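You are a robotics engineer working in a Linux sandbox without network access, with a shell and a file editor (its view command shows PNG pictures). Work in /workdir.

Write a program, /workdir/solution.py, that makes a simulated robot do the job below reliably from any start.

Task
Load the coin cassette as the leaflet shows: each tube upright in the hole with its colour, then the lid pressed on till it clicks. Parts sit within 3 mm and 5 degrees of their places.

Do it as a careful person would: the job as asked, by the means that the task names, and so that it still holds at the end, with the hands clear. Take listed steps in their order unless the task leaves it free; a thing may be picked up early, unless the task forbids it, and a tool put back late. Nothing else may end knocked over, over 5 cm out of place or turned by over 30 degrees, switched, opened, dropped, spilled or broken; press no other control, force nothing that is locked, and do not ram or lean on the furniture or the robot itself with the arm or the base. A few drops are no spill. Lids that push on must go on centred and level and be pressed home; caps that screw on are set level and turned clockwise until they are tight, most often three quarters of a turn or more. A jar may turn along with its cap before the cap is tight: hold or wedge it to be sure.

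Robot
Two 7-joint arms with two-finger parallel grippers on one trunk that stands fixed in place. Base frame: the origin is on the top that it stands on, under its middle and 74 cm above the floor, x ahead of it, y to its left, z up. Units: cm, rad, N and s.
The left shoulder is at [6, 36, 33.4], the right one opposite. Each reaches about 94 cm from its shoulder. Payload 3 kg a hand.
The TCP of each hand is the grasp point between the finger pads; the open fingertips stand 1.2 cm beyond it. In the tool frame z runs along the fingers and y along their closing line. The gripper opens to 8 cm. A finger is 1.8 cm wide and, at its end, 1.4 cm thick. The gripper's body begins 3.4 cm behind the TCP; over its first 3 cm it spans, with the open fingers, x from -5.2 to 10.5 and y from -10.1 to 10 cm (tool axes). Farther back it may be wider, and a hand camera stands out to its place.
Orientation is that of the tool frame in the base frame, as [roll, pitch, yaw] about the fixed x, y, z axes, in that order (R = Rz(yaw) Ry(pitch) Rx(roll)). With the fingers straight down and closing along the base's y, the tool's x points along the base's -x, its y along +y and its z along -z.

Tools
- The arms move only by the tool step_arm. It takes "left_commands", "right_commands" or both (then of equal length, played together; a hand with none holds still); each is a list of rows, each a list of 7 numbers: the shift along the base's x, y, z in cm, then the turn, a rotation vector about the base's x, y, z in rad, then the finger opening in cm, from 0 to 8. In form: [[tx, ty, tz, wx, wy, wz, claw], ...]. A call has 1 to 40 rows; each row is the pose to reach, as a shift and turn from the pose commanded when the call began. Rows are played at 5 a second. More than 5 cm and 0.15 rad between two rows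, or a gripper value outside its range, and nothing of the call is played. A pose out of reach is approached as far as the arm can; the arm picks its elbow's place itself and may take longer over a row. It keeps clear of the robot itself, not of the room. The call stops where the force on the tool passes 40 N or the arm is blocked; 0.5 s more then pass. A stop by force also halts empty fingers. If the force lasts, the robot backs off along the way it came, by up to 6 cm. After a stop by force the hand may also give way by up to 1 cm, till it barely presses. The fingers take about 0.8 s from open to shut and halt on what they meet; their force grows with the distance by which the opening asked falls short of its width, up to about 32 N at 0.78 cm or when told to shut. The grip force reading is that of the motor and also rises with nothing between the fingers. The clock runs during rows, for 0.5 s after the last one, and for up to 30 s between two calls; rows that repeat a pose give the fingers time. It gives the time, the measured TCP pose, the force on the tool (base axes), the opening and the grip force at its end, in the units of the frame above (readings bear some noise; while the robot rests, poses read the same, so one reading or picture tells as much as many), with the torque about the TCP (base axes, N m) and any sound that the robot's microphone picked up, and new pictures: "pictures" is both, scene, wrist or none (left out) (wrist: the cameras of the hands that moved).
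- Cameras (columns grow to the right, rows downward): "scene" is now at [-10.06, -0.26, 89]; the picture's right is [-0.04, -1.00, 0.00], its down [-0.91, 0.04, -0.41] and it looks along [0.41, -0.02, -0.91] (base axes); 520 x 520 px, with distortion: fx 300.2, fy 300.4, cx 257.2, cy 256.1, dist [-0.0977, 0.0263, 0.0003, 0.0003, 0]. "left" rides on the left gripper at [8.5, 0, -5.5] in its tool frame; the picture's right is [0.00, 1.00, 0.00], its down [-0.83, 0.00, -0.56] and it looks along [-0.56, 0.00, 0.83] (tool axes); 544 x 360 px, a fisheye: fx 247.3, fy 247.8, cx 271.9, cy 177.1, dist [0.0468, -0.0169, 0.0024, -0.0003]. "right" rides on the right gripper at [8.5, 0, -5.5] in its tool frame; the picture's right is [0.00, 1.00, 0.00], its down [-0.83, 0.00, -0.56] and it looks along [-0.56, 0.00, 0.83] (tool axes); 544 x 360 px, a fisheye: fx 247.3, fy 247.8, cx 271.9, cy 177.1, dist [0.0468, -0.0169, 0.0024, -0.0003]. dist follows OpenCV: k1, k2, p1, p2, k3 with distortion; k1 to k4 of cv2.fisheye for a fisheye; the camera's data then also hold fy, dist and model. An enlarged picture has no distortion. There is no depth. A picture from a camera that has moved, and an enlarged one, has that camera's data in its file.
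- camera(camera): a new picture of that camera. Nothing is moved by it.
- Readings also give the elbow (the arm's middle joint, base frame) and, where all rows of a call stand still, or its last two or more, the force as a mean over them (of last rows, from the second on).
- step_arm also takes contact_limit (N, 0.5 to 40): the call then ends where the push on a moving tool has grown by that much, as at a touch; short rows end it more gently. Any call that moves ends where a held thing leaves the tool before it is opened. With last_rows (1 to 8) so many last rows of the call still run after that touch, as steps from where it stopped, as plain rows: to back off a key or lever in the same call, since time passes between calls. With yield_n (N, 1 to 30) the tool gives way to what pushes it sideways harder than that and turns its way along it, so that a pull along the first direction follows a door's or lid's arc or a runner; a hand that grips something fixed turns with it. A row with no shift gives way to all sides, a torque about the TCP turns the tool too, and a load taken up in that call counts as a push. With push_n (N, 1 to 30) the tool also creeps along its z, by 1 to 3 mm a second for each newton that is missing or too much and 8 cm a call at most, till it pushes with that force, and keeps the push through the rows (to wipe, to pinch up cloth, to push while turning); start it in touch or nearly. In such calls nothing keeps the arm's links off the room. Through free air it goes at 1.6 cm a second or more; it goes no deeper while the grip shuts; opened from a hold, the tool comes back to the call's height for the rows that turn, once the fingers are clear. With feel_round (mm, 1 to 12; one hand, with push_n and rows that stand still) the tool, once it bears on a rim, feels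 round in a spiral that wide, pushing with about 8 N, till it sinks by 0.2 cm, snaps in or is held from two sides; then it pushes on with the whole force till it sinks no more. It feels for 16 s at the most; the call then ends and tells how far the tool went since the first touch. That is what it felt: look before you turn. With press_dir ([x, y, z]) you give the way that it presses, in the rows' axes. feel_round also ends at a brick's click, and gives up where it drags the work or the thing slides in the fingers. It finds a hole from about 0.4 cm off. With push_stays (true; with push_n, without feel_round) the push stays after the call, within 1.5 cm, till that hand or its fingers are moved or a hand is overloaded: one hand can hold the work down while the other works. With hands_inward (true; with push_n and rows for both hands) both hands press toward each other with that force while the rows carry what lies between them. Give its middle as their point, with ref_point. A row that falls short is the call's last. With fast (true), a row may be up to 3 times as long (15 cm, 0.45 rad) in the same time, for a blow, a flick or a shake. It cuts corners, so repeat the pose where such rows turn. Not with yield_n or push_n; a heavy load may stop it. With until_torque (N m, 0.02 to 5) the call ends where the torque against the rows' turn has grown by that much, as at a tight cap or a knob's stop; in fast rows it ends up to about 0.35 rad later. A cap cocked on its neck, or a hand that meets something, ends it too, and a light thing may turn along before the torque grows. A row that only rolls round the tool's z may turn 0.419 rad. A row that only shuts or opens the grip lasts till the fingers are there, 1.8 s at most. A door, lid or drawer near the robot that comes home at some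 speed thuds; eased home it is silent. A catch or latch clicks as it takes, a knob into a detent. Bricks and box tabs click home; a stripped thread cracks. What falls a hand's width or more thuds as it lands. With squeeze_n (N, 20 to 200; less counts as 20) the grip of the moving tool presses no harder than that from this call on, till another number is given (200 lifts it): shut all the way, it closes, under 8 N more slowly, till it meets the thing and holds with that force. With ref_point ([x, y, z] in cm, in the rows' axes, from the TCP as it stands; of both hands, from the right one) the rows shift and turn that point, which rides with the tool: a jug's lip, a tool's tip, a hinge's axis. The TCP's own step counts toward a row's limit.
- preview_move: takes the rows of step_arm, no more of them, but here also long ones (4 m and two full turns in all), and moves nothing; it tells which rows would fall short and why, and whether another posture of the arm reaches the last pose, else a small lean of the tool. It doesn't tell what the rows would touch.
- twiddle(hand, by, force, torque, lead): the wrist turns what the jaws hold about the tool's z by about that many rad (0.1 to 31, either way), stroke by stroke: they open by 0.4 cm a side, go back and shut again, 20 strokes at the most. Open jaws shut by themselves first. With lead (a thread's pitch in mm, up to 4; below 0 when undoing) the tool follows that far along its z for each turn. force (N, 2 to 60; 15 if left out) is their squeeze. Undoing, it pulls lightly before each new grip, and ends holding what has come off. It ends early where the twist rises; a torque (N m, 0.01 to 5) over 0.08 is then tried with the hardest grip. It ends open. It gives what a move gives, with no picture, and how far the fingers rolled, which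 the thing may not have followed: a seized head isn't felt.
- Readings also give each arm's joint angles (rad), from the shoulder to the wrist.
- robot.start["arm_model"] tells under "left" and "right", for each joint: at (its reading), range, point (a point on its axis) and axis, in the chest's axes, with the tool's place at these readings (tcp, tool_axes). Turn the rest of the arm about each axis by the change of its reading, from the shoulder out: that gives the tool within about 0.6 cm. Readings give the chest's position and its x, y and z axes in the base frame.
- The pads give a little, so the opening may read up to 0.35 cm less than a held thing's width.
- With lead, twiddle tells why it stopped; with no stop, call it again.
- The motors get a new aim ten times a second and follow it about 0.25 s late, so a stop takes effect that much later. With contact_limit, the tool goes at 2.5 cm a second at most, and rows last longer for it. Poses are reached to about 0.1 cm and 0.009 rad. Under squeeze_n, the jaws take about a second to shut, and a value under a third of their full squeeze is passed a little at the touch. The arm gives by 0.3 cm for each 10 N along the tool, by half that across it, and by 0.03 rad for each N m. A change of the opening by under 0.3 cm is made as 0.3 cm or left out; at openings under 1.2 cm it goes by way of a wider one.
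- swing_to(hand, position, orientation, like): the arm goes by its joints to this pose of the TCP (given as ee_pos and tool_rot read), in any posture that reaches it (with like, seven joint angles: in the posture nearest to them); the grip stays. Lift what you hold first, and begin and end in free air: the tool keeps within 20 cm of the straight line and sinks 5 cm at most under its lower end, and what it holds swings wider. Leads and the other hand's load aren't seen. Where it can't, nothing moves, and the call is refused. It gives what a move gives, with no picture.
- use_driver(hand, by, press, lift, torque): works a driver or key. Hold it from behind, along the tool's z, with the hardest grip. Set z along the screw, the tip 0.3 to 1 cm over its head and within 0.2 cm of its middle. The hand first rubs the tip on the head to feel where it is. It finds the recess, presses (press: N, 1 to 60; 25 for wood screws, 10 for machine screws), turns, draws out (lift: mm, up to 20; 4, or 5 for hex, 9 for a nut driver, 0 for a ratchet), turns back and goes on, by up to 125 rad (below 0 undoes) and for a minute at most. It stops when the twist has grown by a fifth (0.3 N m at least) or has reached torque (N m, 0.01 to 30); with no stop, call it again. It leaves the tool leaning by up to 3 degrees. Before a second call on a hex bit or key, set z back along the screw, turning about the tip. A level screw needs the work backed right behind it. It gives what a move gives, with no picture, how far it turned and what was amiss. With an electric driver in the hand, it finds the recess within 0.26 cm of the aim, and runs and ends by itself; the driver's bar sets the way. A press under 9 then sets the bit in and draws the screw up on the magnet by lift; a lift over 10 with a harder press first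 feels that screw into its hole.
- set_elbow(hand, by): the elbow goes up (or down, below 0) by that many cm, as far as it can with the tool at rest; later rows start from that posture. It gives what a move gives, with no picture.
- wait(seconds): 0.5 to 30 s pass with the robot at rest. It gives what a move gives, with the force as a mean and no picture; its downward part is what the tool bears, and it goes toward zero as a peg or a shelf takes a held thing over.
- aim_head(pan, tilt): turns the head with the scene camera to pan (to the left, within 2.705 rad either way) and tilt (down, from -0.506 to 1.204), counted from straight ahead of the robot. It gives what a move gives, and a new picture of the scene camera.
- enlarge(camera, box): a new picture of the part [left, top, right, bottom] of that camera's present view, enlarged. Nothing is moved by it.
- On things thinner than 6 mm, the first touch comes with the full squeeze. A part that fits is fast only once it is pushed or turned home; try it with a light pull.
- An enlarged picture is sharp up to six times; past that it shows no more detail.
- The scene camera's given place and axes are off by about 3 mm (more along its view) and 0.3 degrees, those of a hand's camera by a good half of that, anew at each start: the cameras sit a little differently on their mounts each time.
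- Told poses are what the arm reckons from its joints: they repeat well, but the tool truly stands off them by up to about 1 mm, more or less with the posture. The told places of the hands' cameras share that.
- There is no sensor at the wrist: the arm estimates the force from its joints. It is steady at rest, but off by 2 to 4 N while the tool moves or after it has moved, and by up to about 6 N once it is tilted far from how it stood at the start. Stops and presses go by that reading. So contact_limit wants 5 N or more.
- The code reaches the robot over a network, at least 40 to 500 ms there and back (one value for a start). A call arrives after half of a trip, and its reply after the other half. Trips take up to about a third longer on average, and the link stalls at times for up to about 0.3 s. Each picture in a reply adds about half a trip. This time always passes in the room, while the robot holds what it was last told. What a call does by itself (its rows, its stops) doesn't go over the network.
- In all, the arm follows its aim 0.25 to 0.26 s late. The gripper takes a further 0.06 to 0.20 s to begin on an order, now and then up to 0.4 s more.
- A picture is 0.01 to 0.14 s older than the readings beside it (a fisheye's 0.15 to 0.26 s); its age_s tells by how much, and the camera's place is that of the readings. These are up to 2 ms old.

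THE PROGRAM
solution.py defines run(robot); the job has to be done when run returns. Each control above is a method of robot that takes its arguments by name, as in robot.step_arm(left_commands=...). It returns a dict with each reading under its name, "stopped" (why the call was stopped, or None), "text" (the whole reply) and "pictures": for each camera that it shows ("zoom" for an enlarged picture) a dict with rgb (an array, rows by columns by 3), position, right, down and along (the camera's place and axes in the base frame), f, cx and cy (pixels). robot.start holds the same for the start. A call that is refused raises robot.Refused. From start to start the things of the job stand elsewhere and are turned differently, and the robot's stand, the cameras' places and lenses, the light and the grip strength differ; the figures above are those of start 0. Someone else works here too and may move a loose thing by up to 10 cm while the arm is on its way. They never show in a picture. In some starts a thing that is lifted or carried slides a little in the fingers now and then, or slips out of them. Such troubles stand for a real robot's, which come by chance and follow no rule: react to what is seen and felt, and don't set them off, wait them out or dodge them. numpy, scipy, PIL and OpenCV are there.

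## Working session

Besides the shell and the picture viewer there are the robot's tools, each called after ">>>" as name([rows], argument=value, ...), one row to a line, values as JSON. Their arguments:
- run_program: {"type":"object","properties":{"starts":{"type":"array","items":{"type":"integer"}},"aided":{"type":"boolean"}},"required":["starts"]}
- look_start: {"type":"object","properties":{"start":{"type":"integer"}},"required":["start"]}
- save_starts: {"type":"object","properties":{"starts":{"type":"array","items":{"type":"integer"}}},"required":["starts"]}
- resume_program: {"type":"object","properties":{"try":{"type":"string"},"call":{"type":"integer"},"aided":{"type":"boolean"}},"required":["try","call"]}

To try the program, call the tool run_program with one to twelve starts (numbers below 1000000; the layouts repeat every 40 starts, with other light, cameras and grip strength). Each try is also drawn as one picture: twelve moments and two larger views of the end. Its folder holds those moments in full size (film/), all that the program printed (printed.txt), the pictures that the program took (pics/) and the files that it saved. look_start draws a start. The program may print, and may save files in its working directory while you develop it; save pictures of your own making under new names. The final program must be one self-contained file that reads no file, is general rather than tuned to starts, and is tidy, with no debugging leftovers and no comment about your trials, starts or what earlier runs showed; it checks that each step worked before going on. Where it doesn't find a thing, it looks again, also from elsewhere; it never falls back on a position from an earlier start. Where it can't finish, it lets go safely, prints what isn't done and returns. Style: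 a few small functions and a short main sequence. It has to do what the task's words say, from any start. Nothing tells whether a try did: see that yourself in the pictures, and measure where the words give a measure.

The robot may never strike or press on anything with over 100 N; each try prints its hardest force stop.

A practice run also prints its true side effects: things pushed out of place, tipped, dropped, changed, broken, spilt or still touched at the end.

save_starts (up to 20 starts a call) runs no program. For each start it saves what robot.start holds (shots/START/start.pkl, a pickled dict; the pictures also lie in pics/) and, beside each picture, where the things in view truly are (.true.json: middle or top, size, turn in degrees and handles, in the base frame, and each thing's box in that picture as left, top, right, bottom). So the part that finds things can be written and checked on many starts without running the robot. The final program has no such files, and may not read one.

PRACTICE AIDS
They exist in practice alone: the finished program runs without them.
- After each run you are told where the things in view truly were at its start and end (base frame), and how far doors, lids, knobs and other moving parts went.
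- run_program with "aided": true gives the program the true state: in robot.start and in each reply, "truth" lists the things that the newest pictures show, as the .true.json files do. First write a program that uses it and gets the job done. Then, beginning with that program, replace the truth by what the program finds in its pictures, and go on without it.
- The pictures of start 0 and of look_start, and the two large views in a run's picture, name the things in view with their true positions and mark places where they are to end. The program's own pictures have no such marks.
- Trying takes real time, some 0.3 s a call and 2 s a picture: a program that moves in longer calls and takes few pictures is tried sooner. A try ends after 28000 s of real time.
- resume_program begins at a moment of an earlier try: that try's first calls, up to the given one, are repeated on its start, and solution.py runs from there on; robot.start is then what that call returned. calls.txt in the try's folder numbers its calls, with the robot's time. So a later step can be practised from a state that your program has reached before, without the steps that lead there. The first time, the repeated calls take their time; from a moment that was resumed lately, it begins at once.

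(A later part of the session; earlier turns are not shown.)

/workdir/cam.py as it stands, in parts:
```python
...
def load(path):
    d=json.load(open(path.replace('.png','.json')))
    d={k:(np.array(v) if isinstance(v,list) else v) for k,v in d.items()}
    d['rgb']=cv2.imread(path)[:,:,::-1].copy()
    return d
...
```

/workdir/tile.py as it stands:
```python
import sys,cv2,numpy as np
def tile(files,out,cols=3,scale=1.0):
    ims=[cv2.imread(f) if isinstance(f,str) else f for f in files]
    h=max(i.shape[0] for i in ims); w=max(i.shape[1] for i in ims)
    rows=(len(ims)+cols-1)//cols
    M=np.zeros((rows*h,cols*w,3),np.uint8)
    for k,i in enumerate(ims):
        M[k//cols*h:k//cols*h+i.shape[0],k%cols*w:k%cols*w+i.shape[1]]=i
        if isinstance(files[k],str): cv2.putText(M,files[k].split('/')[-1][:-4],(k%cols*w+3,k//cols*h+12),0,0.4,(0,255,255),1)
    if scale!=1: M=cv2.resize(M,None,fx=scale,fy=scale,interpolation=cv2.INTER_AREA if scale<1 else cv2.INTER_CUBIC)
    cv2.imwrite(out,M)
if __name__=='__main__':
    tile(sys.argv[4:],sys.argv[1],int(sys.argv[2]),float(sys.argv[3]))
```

```bash
cd /workdir && cat src/e_plan.py src/f_steps.py src/z_dbg.py build.sh
```

```text
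# ---------------------------------------------------------------- planning

LOOK_HEIGHT = 14                                # of the TCP over a thing, before it is grasped
CHANCE = np.random.default_rng(1)


def opening_for(name):
    return width_of(name) + 2.4


def grips_for(name):
    """Ways to hold a thing, by kind: fit for its seat, to set it up elsewhere, to lay it anew."""
    def ways(degrees, spots):
        grips = pose_at(pitch=np.radians(np.repeat(degrees, len(spots))))
        grips[:, :3] = -(axes_of(grips) @ np.tile(spots, (len(degrees), 1))[..., None])[..., 0]
        return grips

    if name == 'lid':
        return [ways([0], grid(0, 0, .65)), ways([0, -15, 15, 30], grid((0, -4, 4, -8, 8), 0, .65))]
    leans = np.array([15, 30, 40, 50, 55, 60, 75, 90, 105, 120, 130])
    return [ways([0], grid(0, 0, 3.05)), ways(np.r_[0, leans[:5], -leans[:5]], grid(0, 0, 2.75)),
            ways(np.r_[leans[5:], -leans[5:]], grid(0, 0, (0, -2.6, 2.6)))]


def off_the_table(hands):
    """The same poses, raised where the fingertips would touch the table."""
    lowest = .3 + 1.2 * np.cos(hands[..., 4]) + .9 * abs(np.sin(hands[..., 4]))
    return hands + pose_at(z=np.maximum(lowest - hands[..., 2], 0))


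def awkwardness(arm, things, hands, opening):
    """A cost for each hand pose, infinite where it is out of reach or would touch something."""
    cost = np.full(len(hands), np.inf)
    _, room, joints = arm.solve(hands)
    forearm = np.linspace(joints[:, 3], joints[:, 4], 4, axis=1)[:, 2:]
    fit = (room > .15) & (abs(hands[:, 4]) < 1) & (gap(without(things, 'robot'), forearm).min(1) > 7)
    if fit.any():
        points = to_base(hands[fit], hand_points(opening))
        cost[fit] = 4 * (.6 - room[fit]).clip(0) + abs(hands[fit, 4]) + .2 * CHANCE.random(fit.sum())
        for pad, price in ((.6, np.inf), (1.4, 2), (3, 1)):
            cost[fit] += np.where(gap(things, points, pad).min(1) < 0, price, 0)
    return cost


def grasps(arms, things, name, grips):
    """The ways to take a thing with one of these grips, easiest first: (arm, hand pose, grip)."""
    pose, found = things[name], []
    if name in TUBES and abs(np.sin(pose[4])) < .1:
        turned = pose + pose_at(yaw=np.arange(24) * np.pi / 12)
    else:
        turned = np.array([pose, pose * (1, 1, 1, 1, -1, 1) + pose_at(yaw=np.pi)])
    turned, grips = np.repeat(turned, len(grips), 0), np.tile(grips, (len(turned), 1))
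    for arm in arms:
        poses = arm.unwound(turned)
        hands = off_the_table(hand_for(poses, grips))
        cost = awkwardness(arm, without(things, name), hands, opening_for(name))
        cost[gap({name: pose}, to_base(hands, hand_points(opening_for(name)))).min(1) < .15] = np.inf
        cost += .02 * np.linalg.norm(hands[:, :2] - arm.shoulder[:2], axis=1) + .1 * np.linalg.norm(grips[:, :3], axis=1)
        found += [(cost[k], arm, hands[k], grip_of(hands[k], poses[k])) for k in np.flatnonzero(cost < np.inf)]
    return [way[1:] for way in sorted(found, key=lambda way: way[0])]


def ways_to_seat(arm, things, name, grip):
    """Ways to the seat, easiest first: (the thing's pose there, the hand's pose beside it for a look)."""
    frame, others = things['frame'], without(things, name)
    aside, rises = (10, (6.5,)) if name == 'lid' else (7, (5.5, 13))
    turn, side, rise = grid((0, np.pi), (-1, 1), rises).T
    seats = arm.unwound(seat_of(name, frame) + pose_at(yaw=turn))
    hands = hand_for(seats, grip)
    besides = hands + pose_at(*np.outer(axes_of(frame)[:2, 1], side * aside), rise)
    cost = sum(awkwardness(arm, others, poses, opening_for(name)) for poses in (hands, besides)) + side + rise / 3
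    cost[gap(others, to_base(thing_in(besides, grip), hull(name)), 1.5).min(1) < 1] = np.inf
    return [(seats[k], besides[k]) for k in np.argsort(cost) if cost[k] < np.inf]


def ways_to_spot(arm, scene, name, grip, near):
    """Ways to set a thing down on the bare mat, easiest first: (its pose there, the hand's pose over it)."""
    others = without(scene.things, name)
    pitch = 0 if name == 'lid' else np.pi / 2 * np.round(wrapped(grip[4]) / np.radians(114)).clip(-1, 1)
    height = .8 if name == 'lid' else TUBES[name] if pitch else HALF
    spots = arm.unwound(grid(np.arange(18, 52, 4), np.arange(-36, 37, 4), height, 0, pitch, np.arange(12) * np.pi / 6))
    outline = to_base(spots, hull(name)[::3])
    room = gap(without(others, 'table'), outline * (1, 1, 0) + (0, 0, .5)).min(1)
    cost = .05 * np.linalg.norm(spots[:, :2] - near[:2], axis=1) - .7 * room.clip(0, 8)
    best = np.argsort(cost + 99 * ((room < 2.5) | ~scene.bare(outline).all(1)))[:300]
    hands = hand_for(spots[best], grip)
    cost = cost[best] + awkwardness(arm, others, off_the_table(hands), opening_for(name)) + abs(hands[:, 5] - near[5]) / 3
    return [(spots[best[k]], hands[k] + 6 * UP) for k in np.argsort(cost) if cost[k] < np.inf]


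def route(arm, things, start, goal, load=None, lowest=18):
    """Corners of a clear way up, across and down to the goal, as low as may be, or None."""
    points = hand_points(8) if load is None else np.r_[hand_points(5), load]
    levels = [level for level in (9, 12, 15, 18, 24, 32, 41) if level >= lowest]
    ends = [[np.r_[pose[:2], z, pose[3:]] for z in {max(pose[2], level) for level in levels}] for pose in (start, goal)]
    ways = [[a, b] for a, b in product(*ends)]
    ways += [[a, np.r_[hub, max(a[2], b[2]), (a + b)[3:] / 2], b] for a, b in ways for hub in grid((28, 38), (-24, 0, 24))]

    def length(way):
        return np.linalg.norm(np.diff([start, *way, goal], axis=0)[:, :3], axis=1).sum() + 8 * len(way)

    for way in sorted(ways, key=length):
        swept = to_base(np.r_[[way[0]], between(way, 2, .15)], points)
        if gap(things, np.r_[swept, swept - (0, 0, 2)], 1).min() > 0:
            if arm.solve(between([start, *way, goal], 5, .3))[1].min() > .1:
                return way + [goal]
    return None


def over(hand):
    return np.r_[hand[:2], max(LOOK_HEIGHT, hand[2] + 5.5), hand[3:]]


def load_of(name, grip):
    return to_base(grip, hull(name))


def plan(arms, scene, name):
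    """The next move for a thing: to its seat, or else to where it is better to take."""
    things, kinds = scene.things, grips_for(name)
    for kind, grips in enumerate(kinds):
        for arm, hand, grip in grasps(arms, things, name, grips)[:12]:
            there = route(arm, things, arm.rest, over(hand))
            if not there or not arm.can_follow(there + [hand]):
                continue
            ends = ways_to_spot(arm, scene, name, grip, hand) if kind else ways_to_seat(arm, things, name, grip)
            for end, look in ends[:8]:
                if kind and not any(grasps(arms, {**things, name: end}, name, better) for better in kinds[:kind]):
                    continue
                onward = route(arm, without(things, name), hand, look, load_of(name, grip), 0)
                if onward and arm.can_follow(there + [hand] + onward + [hand_for(end, grip)]):
                    return arm, there, grip, onward, end if kind else None
    raise Retry(f'{name}: no way to reach it')


# ---------------------------------------------------------------- the steps


def pick_up(arm, scene, name, there, grip):
    """Go over the thing, look where it is now, and take it. Gives the grip."""
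    arm.opening = opening_for(name)
    arm.move(*there)
    guess = np.r_[scene.things[name][:3], arm.aim[3:] + grip[3:]]
    standing = name in TUBES and abs(np.sin(guess[4])) < .1
    view = arm.look_at(to_base(guess, hull(name) * 1.3))
    pose = measure(view, name, guess, pose_at(.5, .5, yaw=0 if standing else .04),
                   others={**without(scene.things, name, 'table'), 'hand': arm.pose})
    if np.linalg.norm(pose[:2] - guess[:2]) > 2:
        raise Retry(f'{name}: it was moved')
    hand = hand_for(pose, grip)
    arm.move(np.r_[hand[:2], arm.aim[2], hand[3:]])
    if not arm.feel_to(hand):
        raise Retry(f'{name}: something is in the way of the fingers')
    arm.set_fingers(0)
    if abs(arm.width - width_of(name)) > .4:
        raise Retry(f'{name}: the fingers did not get it')


def find_in_hand(arm, name, grip):
    """How the thing sits in the fingers now."""
    guess = thing_in(arm.pose, grip)
    view = arm.look_at(to_base(guess, hull(name) * (1.2, 1.2, 1.4)))
    doubt = pose_at(.3, .3, .2, 0, .02) if name == 'lid' else pose_at(.3, .3, .8, 0, .08)
    slack = pose_at(roll=.004, yaw=.004 * (name == 'lid'))
    return grip_of(arm.pose, measure(view, name, guess, doubt, slack, {'hand': arm.pose}))


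def find_frame(arm, scene, name, grip):
    """The frame's pose as the hand camera sees it from beside."""
    guess = scene.things['frame']
    seat = seat_of(name, guess)
    view = arm.look_at(to_base(np.r_[seat[:2], 0, guess[3:]], grid((-11, 11), (-5, 5), (0, 5))))
    others = {**without(scene.things, 'frame', 'table'), 'hand': arm.pose, name: thing_in(arm.pose, grip)}
    return measure(view, 'frame', guess, pose_at(.4, .4, yaw=.015), pose_at(z=.2, roll=.004, pitch=.004), others)


def let_go(arm, name):
    arm.set_fingers(opening_for(name))
    arm.move(over(arm.aim))


def set_down(arm, name, grip, spot):
    """Lower the held thing straight and level onto the mat, and let go."""
    grip = find_in_hand(arm, name, grip)
    hand = hand_for(spot, grip)
    arm.move(hand + 3 * UP)
    arm.feel_to(off_the_table(hand - .5 * UP), 6, .2)
    let_go(arm, name)


def line_up(arm, scene, name, grip):
    """Bring the held thing over its seat. Gives the hand's pose at the seat and the grip."""
    grip = find_in_hand(arm, name, grip)
    scene.things['frame'] = find_frame(arm, scene, name, grip)
    seat = seat_of(name, scene.things['frame'])
    seat[3:] = 0, 0, arm.aim[5] + wrapped(seat[5] - arm.aim[5], np.pi)
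    hand = hand_for(seat, grip)
    rise = 6.5 if name == 'lid' else 5.5
    height = max(arm.aim[2], hand[2] + rise)
    arm.move(np.r_[arm.aim[:2], height, hand[3:]], np.r_[hand[:2], height, hand[3:]], hand + rise * UP)
    return hand, grip


def insert(arm, scene, name, grip):
    hand, grip = line_up(arm, scene, name, grip)
    if not arm.feel_to(hand + .2 * UP, 8, .25):
        raise Retry(f'{name}: it does not go in')
    let_go(arm, name)


def press_lid(arm, scene, grip):
    hand, grip = line_up(arm, scene, 'lid', grip)
    arm.move(hand + 2.5 * UP)
    arm.feel_to(hand - .3 * UP, 8, .15)
    if arm.pose[2] > hand[2] + .5:
        raise Retry('lid: it does not go on')
    arm.feel_to(arm.aim - 1.5 * UP, 25, .05)
    let_go(arm, 'lid')


def go_to_rest(arm, things):
    if abs(arm.aim - arm.rest).max() > .3:
        arm.move(*(route(arm, things, arm.aim, arm.rest, lowest=18 if things else 41) or [over(arm.aim), arm.rest]))
    arm.set_fingers(8)
    arm.straighten()


def run(robot):
    arms = [Arm(robot, side) for side in ('left', 'right')]
    for arm in arms:
        go_to_rest(arm, {})
    head = View(robot.aim_head(pan=0, tilt=1.1)['pictures']['scene'])
    for _ in range(12):
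        scene = survey(robot, arms, head)
        missing = [name for name in SEATS if name not in scene.seated]
        if not missing:
            break
        name = missing[0]
        if name in TUBES and abs(scene.things[name][4]) > .1:
            inspect(robot, arms, head, scene, name)
        arm, there, grip, onward, spot = plan(arms, scene, name)
        pick_up(arm, scene, name, there, grip)
        arm.move(*onward)
        if spot is not None:
            set_down(arm, name, grip, spot)
        elif name == 'lid':
            press_lid(arm, scene, grip)
        else:
            insert(arm, scene, name, grip)
        go_to_rest(arm, without(scene.things, name))


# ---- development hooks
import time as _t, pickle as _pk
np.set_printoptions(precision=2, suppress=True, linewidth=200)
_LOG = open('log.txt', 'w'); _N = [0]; _T0 = _t.time()
def _log(*a):
    print(f'[{_N[0]} {_t.time()-_T0:.0f}s]', *a, file=_LOG, flush=True)
class _Spy:
    def __init__(s, r): s._r = r; s.start = r.start; s.Refused = r.Refused
    def __getattr__(s, n):
        def f(**k):
            _N[0] += 1
            r = getattr(s._r, n)(**k)
            if n == 'step_arm':
                h = 'left' if 'left_commands' in k else 'right'
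                o = {a: b for a, b in k.items() if 'commands' not in a}
                if o or r['stopped'] or r.get('heard') or k[h + '_commands'][-1][6] == 0:
                    _log('  step', h, o, r[h + '_ee_pos'], 'F', r[h + '_force'], 'w', r[h + '_width'], r['stopped'] or '', r.get('heard') or '')
            if n == 'preview_move' and 'every row is in reach' not in r['text']: _log('  preview', r['text'][:160])
            return r
        return f
_fit = fit_edges
def fit_edges(view, name, pose, spread, blur, others):
    p, q = _fit(view, name, pose, spread, blur, others)
    _log('  fit', name, blur, pose.round(3).tolist(), '->', p.round(3).tolist(), f'q={q:.2f}')
    _pk.dump((view.picture, name, pose, spread, blur, others, p), open(f'fit_{_N[0]:03d}_{name}_{blur}.pkl', 'wb'))
    return p, q
_keep = Scene.keep
def keep(s, name, pose, score, least):
    s.__dict__.setdefault('txt', []).append(f'{name} {score:.2f} ({pose[0]:.1f},{pose[1]:.1f},{pose[2]:.1f} p{np.degrees(pose[4]):.0f} y{np.degrees(pose[5]):.0f})'); _keep(s, name, pose, score, least)
Scene.keep = keep
_survey = survey
def survey(*a, **k):
    s = _survey(*a, **k); _log('SURVEY', '; '.join(s.txt), s.seated, 'wall', s.things['wall'][0]); _pk.dump([v.picture for v in s.views], open(f'views_{_N[0]:03d}.pkl', 'wb')); return s
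_plan = plan
def plan(arms, scene, name):
    p = _plan(arms, scene, name); _log('PLAN', name, p[0].side, 'there', *p[1], 'grip', p[2], 'onward', *p[3], 'spot', p[4]); return p
_vote = coin_vote
def coin_vote(*a):
    v = _vote(*a); _log('  vote', a[1], a[2], round(v, 2)); return v
_fih = find_in_hand
def find_in_hand(*a, **k):
    g = _fih(*a, **k); _log('  in hand', a[1], a[2].round(3).tolist(), '->', g.round(3).tolist()); return g
_ri = Retry.__init__
def _rinit(s, *a): _ri(s, *a); _log('RETRY', *a)
Retry.__init__ = _rinit
_run = run
def run(robot): _run(_Spy(robot)); _log('END')
#!/bin/sh
cat src/a_*.py src/b_*.py src/c_*.py src/d_*.py src/e_*.py src/f_*.py > prog.py
if [ "$1" = clean ]; then cp prog.py solution.py; else cat prog.py src/z_dbg.py $1 > solution.py; fi
python -c "import ast;ast.parse(open('solution.py').read())" && wc -l prog.py
```

View /workdir/start0/pics/000_scene.png

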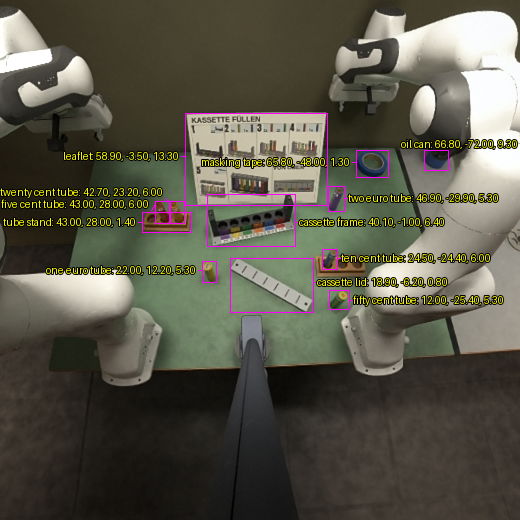

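```bash
cd /workdir && ls; cat ov.py; ls runs; ls runs/011_start2 runs/011_start6; cat runs/011_start2/log.txt | cut -c1-400; cat t_plan.py t_plan2.py
```

```text
base.py
build.sh
bundle.py
cam.py
cls.py
colstat.py
exp1.py
exp2.py
exp3.py
exp4.py
exp5.py
mont.py
ov.py
pics
prog.py
runs
shots
solution.py
src
start0
t_ik.py
t_plan.py
t_plan2.py
t_prev.py
t_survey.py
tile.py
v
import sys,pickle,glob
from tile import tile
exec(open('prog.py').read())
def overlay(f,pose=None):
    pic,name,p0,spread,blur,others,p=pickle.load(open(f,'rb')); v=View(pic)
    if pose is not None: p=pose
    im=(255*(pic['rgb']/255.)**.65).astype(np.uint8)[:,:,::-1].copy()
    P=to_base(p,edges(name,to_local(p,v.eye))[:,:3]); sight=P[:,None]+(v.eye-P)[:,None]*np.linspace(.015,.8,60)[:,None]
    for u in v.pixels(P[gap({**others,name:p},sight).min(1)>-.08]):
        if (abs(u)<2000).all(): cv2.circle(im,tuple(int(round(a*16)) for a in u),12,(0,0,255) if name!='red' else (255,255,0),-1,cv2.LINE_AA,4)
    cv2.putText(im,f[5:-8],(3,12),0,.4,(0,255,255)); return im
if __name__=='__main__': tile([overlay(f) for f in sys.argv[1:]],'v/a.png',3)
002_start1
004_start0
005_start0
006_start0
007_start0
008_start0
009_start0
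009_start13
009_start14
009_start15
009_start23
009_start24
009_start25
009_start27
009_start29
009_start4
009_start5
009_start7
010_start5
010_start7
011_start2
011_start6
012_start23
runs/011_start2:
calls.txt
film
film.png
fit_017_purple_1.3.pkl
fit_017_purple_4.pkl
fit_024_purple_1.3.pkl
fit_024_purple_4.pkl
fit_025_frame_1.3.pkl
fit_025_frame_4.pkl
log.txt
pics
printed.txt
solution.py
views_012.pkl

runs/011_start6:
calls.txt
film
film.png
fit_027_purple_1.3.pkl
fit_027_purple_4.pkl
fit_033_purple_1.3.pkl
fit_033_purple_4.pkl
log.txt
pics
printed.txt
solution.py
views_013.pkl
views_046.pkl
[12 19s] SURVEY frame 4.48 (37.3,2.6,0.0 p0 y277); leaflet 2.21 (50.2,-1.1,0.0 p0 y3); tape 1.38 (66.0,-47.9,0.0 p0 y0); stand 1 2.07 (34.4,-24.2,0.0 p0 y79); stand 2 1.85 (38.3,28.9,0.0 p0 y285); purple 0.68 (52.2,-30.5,5.2 p0 y0); yellow 1.66 (22.9,8.8,5.2 p0 y0); green 2.24 (43.3,-16.8,5.2 p0 y0); orange 0.86 (39.2,23.8,6.0 p0 y0); blue 1.27 (35.3,-19.6,6.0 p0 y0); red 1.30 (38.0,28.3,6.0 p0 y0
[14 24s] PLAN purple right there [ 34.   -55.    41.     0.    -0.6    3.14] [ 52.16 -30.51  18.     0.     0.     4.97] [ 52.16 -30.51  14.     0.     0.     4.97] grip [ 0.    0.   -3.05  0.    0.    0.  ] onward [ 52.16 -30.51  24.     0.     0.     4.97] [29.62 11.18 24.    0.    0.    4.83] [29.62 11.18 15.    0.    0.    4.83] spot None
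[17 28s]   fit purple 4 [51.629, -31.216, 5.25, 0.0, 0.0, 4.974] -> [51.824, -31.208, 5.25, 0.0, 0.0, 4.974] q=0.61
[17 29s]   fit purple 1.3 [51.824, -31.208, 5.25, 0.0, 0.0, 4.974] -> [51.821, -31.22, 5.25, 0.0, 0.0, 4.974] q=0.63
[19 31s]   step right {'contact_limit': 8} [51.86, -31.21, 8.28] F [-1.5, 1.2, 0.5] w 5.29  
[20 32s]   step right {} [51.84, -31.22, 8.28] F [-2.0, 1.0, 0.5] w 2.92  
[21 34s]   step right {} [52.19, -30.51, 24.01] F [-2.0, 0.3, -4.2] w 2.92  
[22 37s]   step right {} [29.61, 11.14, 24.02] F [-0.6, 0.0, -2.1] w 2.92  
[23 38s]   step right {} [29.6, 11.17, 14.95] F [-0.8, 0.8, -3.4] w 2.92  
[24 39s]   fit purple 4 [29.44, 12.742, 10.304, 0.004, -0.044, 4.833] -> [29.519, 12.18, 10.5, 0.004, -0.054, 4.833] q=0.56
[24 39s]   fit purple 1.3 [29.519, 12.18, 10.5, 0.004, -0.054, 4.833] -> [29.583, 12.179, 10.534, 0.006, -0.052, 4.833] q=0.46
[24 39s]   in hand purple [0.0, 0.0, -3.05, 0.0, 0.0, 0.0] -> [-0.995, 0.089, -4.418, 0.003, -0.054, 0.0]
[25 40s]   fit frame 4 [37.652, 2.311, 0.0, 0.0, 0.0, 4.86] -> [37.467, 2.025, 0.0, 0.0, 0.0, 4.851] q=0.57
[25 41s]   fit frame 1.3 [37.467, 2.025, 0.0, 0.0, 0.0, 4.851] -> [37.403, 2.007, -0.014, -0.002, 0.003, 4.848] q=0.64
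[26 42s]   step right {} [29.62, 11.14, 16.31] F [-1.9, 0.2, -4.1] w 2.92  
[27 43s]   step right {} [36.66, 10.25, 16.32] F [-0.3, 1.1, -4.0] w 2.92  
[28 46s]   step right {'contact_limit': 8} [36.57, 10.31, 12.62] F [-0.3, 0.1, -2.8] w 2.92 stopped in row 18 (right hand): the force on the tool changed by as much as was asked; the commanded pose now lies on the row's line, as far along as the tool got 
[28 46s] RETRY purple: it does not go in
import glob,json,time,sys,pickle
from cam import load
exec(open('prog.py').read())
np.set_printoptions(precision=1,suppress=True,linewidth=200)
class R:
    Refused=Exception
    def preview_move(s,**k): assert len(list(k.values())[0])<=40; return dict(text='every row is in reach')
for d in sorted(glob.glob('runs/009_start*')):
    r=R(); r.start=pickle.load(open(f'shots/{d[14:]}/start.pkl','rb')); arms=[Arm(r,s) for s in('left','right')]
    for a in arms: a.aim=a.rest
    t0=time.time(); sc=Scene([View(load(f'{d}/pics/{f}.png')) for f in('009_zoom','007_left','008_right')]); s=f'{d[14:]} {time.time()-t0:.1f}s '
    for n in SEATS:
        t0=time.time()
        try:
            a,there,grip,onward,spot=plan(arms,sc,n); s+=f"{n[0]}:{a.side[0]}{len(there)}{len(onward)} z{max(p[2] for p in onward):.0f}"+(f" a{np.degrees(grip[4]):.0f}->{spot[:2]}" if spot is not None else '')
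        except Exception as e: s+=f'{n} FAIL {e!r}'
        s+=f' {time.time()-t0:.1f}s | '
    print(s,flush=True)
import glob,json,time,sys,pickle,os
from cam import load
exec(open('prog.py').read())
np.set_printoptions(precision=2,suppress=True,linewidth=200)
class R:
    Refused=Exception
    def preview_move(s,**k): return dict(text='every row is in reach')
for st,n in ((23,'green'),(24,'yellow'),(25,'green'),(4,'yellow'),(5,'orange'),(27,'green')):
    d=f'runs/009_start{st}'
    r=R(); r.start=pickle.load(open(f'shots/{st}/start.pkl','rb')); arms=[Arm(r,s) for s in('left','right')]
    for a in arms: a.aim=a.rest
    sc=Scene([View(load(f'{d}/pics/{f}.png')) for f in('009_zoom','007_left','008_right')])
    print(st,n,sc.things[n],{k:v[[0,1,5]] for k,v in sc.things.items() if 0<np.linalg.norm(v[:2]-sc.things[n][:2])<22})
    for k,g in enumerate(grips_for(n)):
        G=grasps(arms,sc.things,n,g); print('  kind',k,len(G))
        for a,h,gr in G[:4]:
            th=route(a,sc.things,a.rest,over(h)); ends=ways_to_spot(a,sc,n,gr,h) if k else ways_to_seat(a,sc.things,n,gr)
            print('     ',a.side,h,gr[[0,2,4]],bool(th),len(ends),bool(ends and route(a,without(sc.things,n),h,ends[0][1],load_of(n,gr),0)))
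```

```bash
cd /workdir && python ov.py runs/011_start2/fit_017*1.3.pkl runs/011_start2/fit_024*1.3.pkl runs/011_start2/fit_025*1.3.pkl runs/011_start6/fit_027*1.3.pkl runs/011_start6/fit_033*1.3.pkl; cat runs/011_start6/log.txt | cut -c1-330; cat tile.py; python - <<'E'
import pickle
p=pickle.load(open('runs/011_start2/fit_024_purple_1.3.pkl','rb'))[0]
print({k:(v if k!='rgb' else v.shape) for k,v in p.items()})
E
```

```text
[13 20s] SURVEY frame 5.04 (45.0,1.2,0.0 p0 y270); leaflet 2.25 (52.6,-10.0,0.0 p0 y1); tape 1.36 (65.7,-57.5,0.0 p0 y0); stand 1 2.02 (33.6,21.0,0.0 p0 y89); stand 2 1.59 (45.5,-32.4,0.0 p0 y97); purple 1.57 (21.8,-35.8,5.2 p0 y0); yellow 1.72 (16.4,1.4,5.2 p0 y0); green 0.74 (16.6,-45.3,5.2 p0 y0); orange 1.46 (33.7,16.3,6.0 p
[14 24s]   preview left hand would fall short: row 5, 6, 7 (row 5: the arm would meet the other arm; short by 8.9 cm and 0.314 rad; no clear posture reaches the last pose from her
[15 25s]   preview left hand would fall short: row 6, 7, 8 (row 6: the arm would meet the other arm; short by 7.6 cm and 0.279 rad; no clear posture reaches the last pose from her
[16 25s]   preview left hand would fall short: row 5, 6, 7 (row 5: the arm would meet the other arm; short by 8.9 cm and 0.279 rad; no clear posture reaches the last pose from her
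[17 26s]   preview left hand would fall short: row 5, 6, 7 (row 5: the arm would meet the other arm; short by 8.9 cm and 0.262 rad; no clear posture reaches the last pose from her
[18 26s]   preview left hand would fall short: row 6, 7, 8 (row 6: the arm would meet the other arm; short by 7.4 cm and 0.297 rad; no clear posture reaches the last pose from her
[19 27s]   preview left hand would fall short: row 6 (row 6: the arm would meet the other arm; short by 2.8 cm and 0.105 rad; another posture of the arm reaches the last pose)
[20 28s]   preview left hand would fall short: row 6, 7, 8 (row 6: the arm would meet the other arm; short by 2.1 cm and 0.087 rad; another posture of the arm reaches the last pos
[21 28s]   preview left hand would fall short: row 5 (row 5: the arm would meet the other arm; short by 3.0 cm and 0.087 rad; no clear posture reaches the last pose from here; it 
[23 29s] PLAN purple left there [34.   55.   41.    0.   -0.6   3.14] [ 21.84 -35.78  18.     0.     0.52   0.26] [ 21.84 -35.78  14.     0.     0.52   0.26] grip [ 1.37  0.   -2.38  0.   -0.52  0.  ] onward [ 21.84 -35.78  12.     0.     0.52   0.26] [ 26.   -36.    14.     0.     0.52   0.52] [ 26.   -36.    14.     0.     0.5
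[27 35s]   fit purple 4 [21.519, -35.959, 5.25, 0.0, 0.0, 0.262] -> [21.361, -35.858, 5.25, 0.0, 0.0, 0.262] q=0.71
[27 36s]   fit purple 1.3 [21.361, -35.858, 5.25, 0.0, 0.0, 0.262] -> [21.357, -35.864, 5.25, 0.0, 0.0, 0.262] q=0.68
[29 38s]   step left {'contact_limit': 8} [21.3, -35.88, 7.95] F [0.3, 0.4, 2.0] w 5.29  
[30 40s]   step left {} [21.31, -35.9, 7.99] F [0.7, -0.7, 2.5] w 2.9  
[31 41s]   step left {} [21.8, -35.82, 11.96] F [1.5, -0.2, -5.1] w 2.9  
[32 43s]   step left {} [26.02, -35.96, 14.05] F [0.1, -0.9, -4.2] w 2.9  
[33 44s]   fit purple 4 [26.195, -35.66, 11.205, -0.002, 0.126, 0.522] -> [26.061, -35.746, 10.859, -0.002, 0.108, 0.522] q=0.77
[33 44s]   fit purple 1.3 [26.061, -35.746, 10.859, -0.002, 0.108, 0.522] -> [26.053, -35.753, 10.862, -0.002, 0.104, 0.522] q=0.75
[33 44s]   in hand purple [1.375, 0.0, -2.382, 0.0, -0.524, 0.0] -> [1.693, 0.167, -2.705, -0.001, -0.414, 0.0]
[34 45s]   step left {} [25.72, -36.36, 11.38] F [0.8, 0.5, -3.4] w 2.9  
[35 49s]   step left {'contact_limit': 6} [25.7, -36.42, 8.02] F [0.5, -0.5, 1.0] w 2.9  
[46 68s] SURVEY frame 5.02 (45.0,1.1,0.0 p0 y270); leaflet 2.25 (52.6,-10.0,0.0 p0 y0); tape 1.35 (65.7,-57.5,0.0 p0 y0); stand 1 2.01 (33.6,21.0,0.0 p0 y269); stand 2 1.59 (45.5,-32.4,0.0 p0 y97); purple 1.46 (27.2,-35.7,5.2 p0 y0); yellow 1.70 (16.4,1.4,5.2 p0 y0); green 0.73 (16.6,-45.3,5.2 p0 y0); orange 1.37 (33.7,16.3,6.0 
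[47 71s]   preview left hand would fall short: row 5 (row 5: the arm would meet the other arm; short by 4.7 cm and 0.14 rad; no clear posture reaches the last pose from here; it d
[48 72s]   preview left hand would fall short: row 6 (row 6: the arm would meet the other arm; short by 2.1 cm and 0.087 rad; another posture of the arm reaches the last pose)
[49 72s]   preview left hand would fall short: row 5 (row 5: the arm would meet the other arm; short by 2.8 cm and 0.087 rad; another posture of the arm reaches the last pose)
[50 73s]   preview left hand would fall short: row 3 (row 3: the arm would meet the other arm; short by 4.0 cm and 0.052 rad; no clear posture reaches the last pose from here; it 
[51 73s]   preview left hand would fall short: row 6 (row 6: the arm would meet the other arm; short by 3.1 cm and 0.122 rad; another posture of the arm reaches the last pose)
[52 74s]   preview left hand would fall short: row 4 (row 4: the arm would meet the other arm; short by 4.3 cm and 0.087 rad; no clear posture reaches the last pose from here; it 
[53 74s]   preview left hand would fall short: row 3 (row 3: the arm would meet the other arm; short by 4.1 cm and 0.07 rad; another posture of the arm reaches the last pose)
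[54 75s]   preview left hand would fall short: row 5 (row 5: the arm would meet the other arm; short by 4.5 cm and 0.122 rad; no clear posture reaches the last pose from here; it 
[55 75s]   preview left hand would fall short: row 6 (row 6: the arm would meet the other arm; short by 2.8 cm and 0.105 rad; another posture of the arm reaches the last pose)
[56 76s]   preview left hand would fall short: row 5 (row 5: the arm would meet the other arm; short by 2.9 cm and 0.105 rad; another posture of the arm reaches the last pose)
[57 76s]   preview left hand would fall short: row 4 (row 4: the arm would meet the other arm; short by 4.5 cm and 0.105 rad; no clear posture reaches the last pose from here; it 
[58 77s]   preview left hand would fall short: row 7 (row 7: the arm would meet the other arm; short by 2.6 cm and 0.122 rad; another posture of the arm reaches the last pose)
[59 77s]   preview left hand would fall short: row 4 (row 4: the arm would meet the other arm; short by 4.3 cm and 0.087 rad; no clear posture reaches the last pose from here; it 
[60 78s]   preview left hand would fall short: row 4 (row 4: the arm would meet the other arm; short by 4.2 cm and 0.07 rad; another posture of the arm reaches the last pose)
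[61 78s]   preview left hand would fall short: row 5 (row 5: the arm would meet the other arm; short by 4.5 cm and 0.122 rad; no clear posture reaches the last pose from here; it 
[62 79s]   preview left hand would fall short: row 3 (row 3: the arm would meet the other arm; short by 4.0 cm and 0.052 rad; no clear posture reaches the last pose from here; it 
[63 79s]   preview left hand would fall short: row 5 (row 5: the arm would meet the other arm; short by 2.9 cm and 0.105 rad; another posture of the arm reaches the last pose)
[64 80s]   preview left hand would fall short: row 5 (row 5: the arm would meet the other arm; short by 4.7 cm and 0.14 rad; another posture of the arm reaches the last pose)
[65 80s]   preview left hand would fall short: row 4 (row 4: the arm would meet the other arm; short by 4.5 cm and 0.105 rad; no clear posture reaches the last pose from here; it 
[66 81s]   preview left hand would fall short: row 7 (row 7: the arm would meet the other arm; short by 2.6 cm and 0.122 rad; another posture of the arm reaches the last pose)
[67 81s]   preview left hand would fall short: row 5 (row 5: the arm would meet the other arm; short by 2.8 cm and 0.087 rad; another posture of the arm reaches the last pose)
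[68 82s]   preview left hand would fall short: row 6 (row 6: the arm would meet the other arm; short by 2.1 cm and 0.087 rad; another posture of the arm reaches the last pose)
[69 82s]   preview left hand would fall short: row 6 (row 6: the arm would meet the other arm; short by 2.8 cm and 0.105 rad; another posture of the arm reaches the last pose)
[70 83s]   preview left hand would fall short: row 6 (row 6: the arm would meet the other arm; short by 3.1 cm and 0.122 rad; another posture of the arm reaches the last pose)
[70 83s] RETRY purple: no way to reach it
import sys,cv2,numpy as np
def tile(files,out,cols=3,scale=1.0):
    ims=[cv2.imread(f) if isinstance(f,str) else f for f in files]
    h=max(i.shape[0] for i in ims); w=max(i.shape[1] for i in ims)
    rows=(len(ims)+cols-1)//cols
    M=np.zeros((rows*h,cols*w,3),np.uint8)
    for k,i in enumerate(ims):
        M[k//cols*h:k//cols*h+i.shape[0],k%cols*w:k%cols*w+i.shape[1]]=i
        if isinstance(files[k],str): cv2.putText(M,files[k].split('/')[-1][:-4],(k%cols*w+3,k//cols*h+12),0,0.4,(0,255,255),1)
    if scale!=1: M=cv2.resize(M,None,fx=scale,fy=scale,interpolation=cv2.INTER_AREA if scale<1 else cv2.INTER_CUBIC)
    cv2.imwrite(out,M)
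if __name__=='__main__':
    tile(sys.argv[4:],sys.argv[1],int(sys.argv[2]),float(sys.argv[3]))
{'position': array([30.62,  2.65, 20.36]), 'right': array([-0.9928, -0.12  , -0.0018]), 'down': array([-0.1   ,  0.8202,  0.5633]), 'along': array([-0.0661,  0.5594, -0.8263]), 'f': 397.4, 'cx': 269.5, 'cy': 139.6, 'age_s': 0.209, 'rgb': (544, 544, 3)}
```

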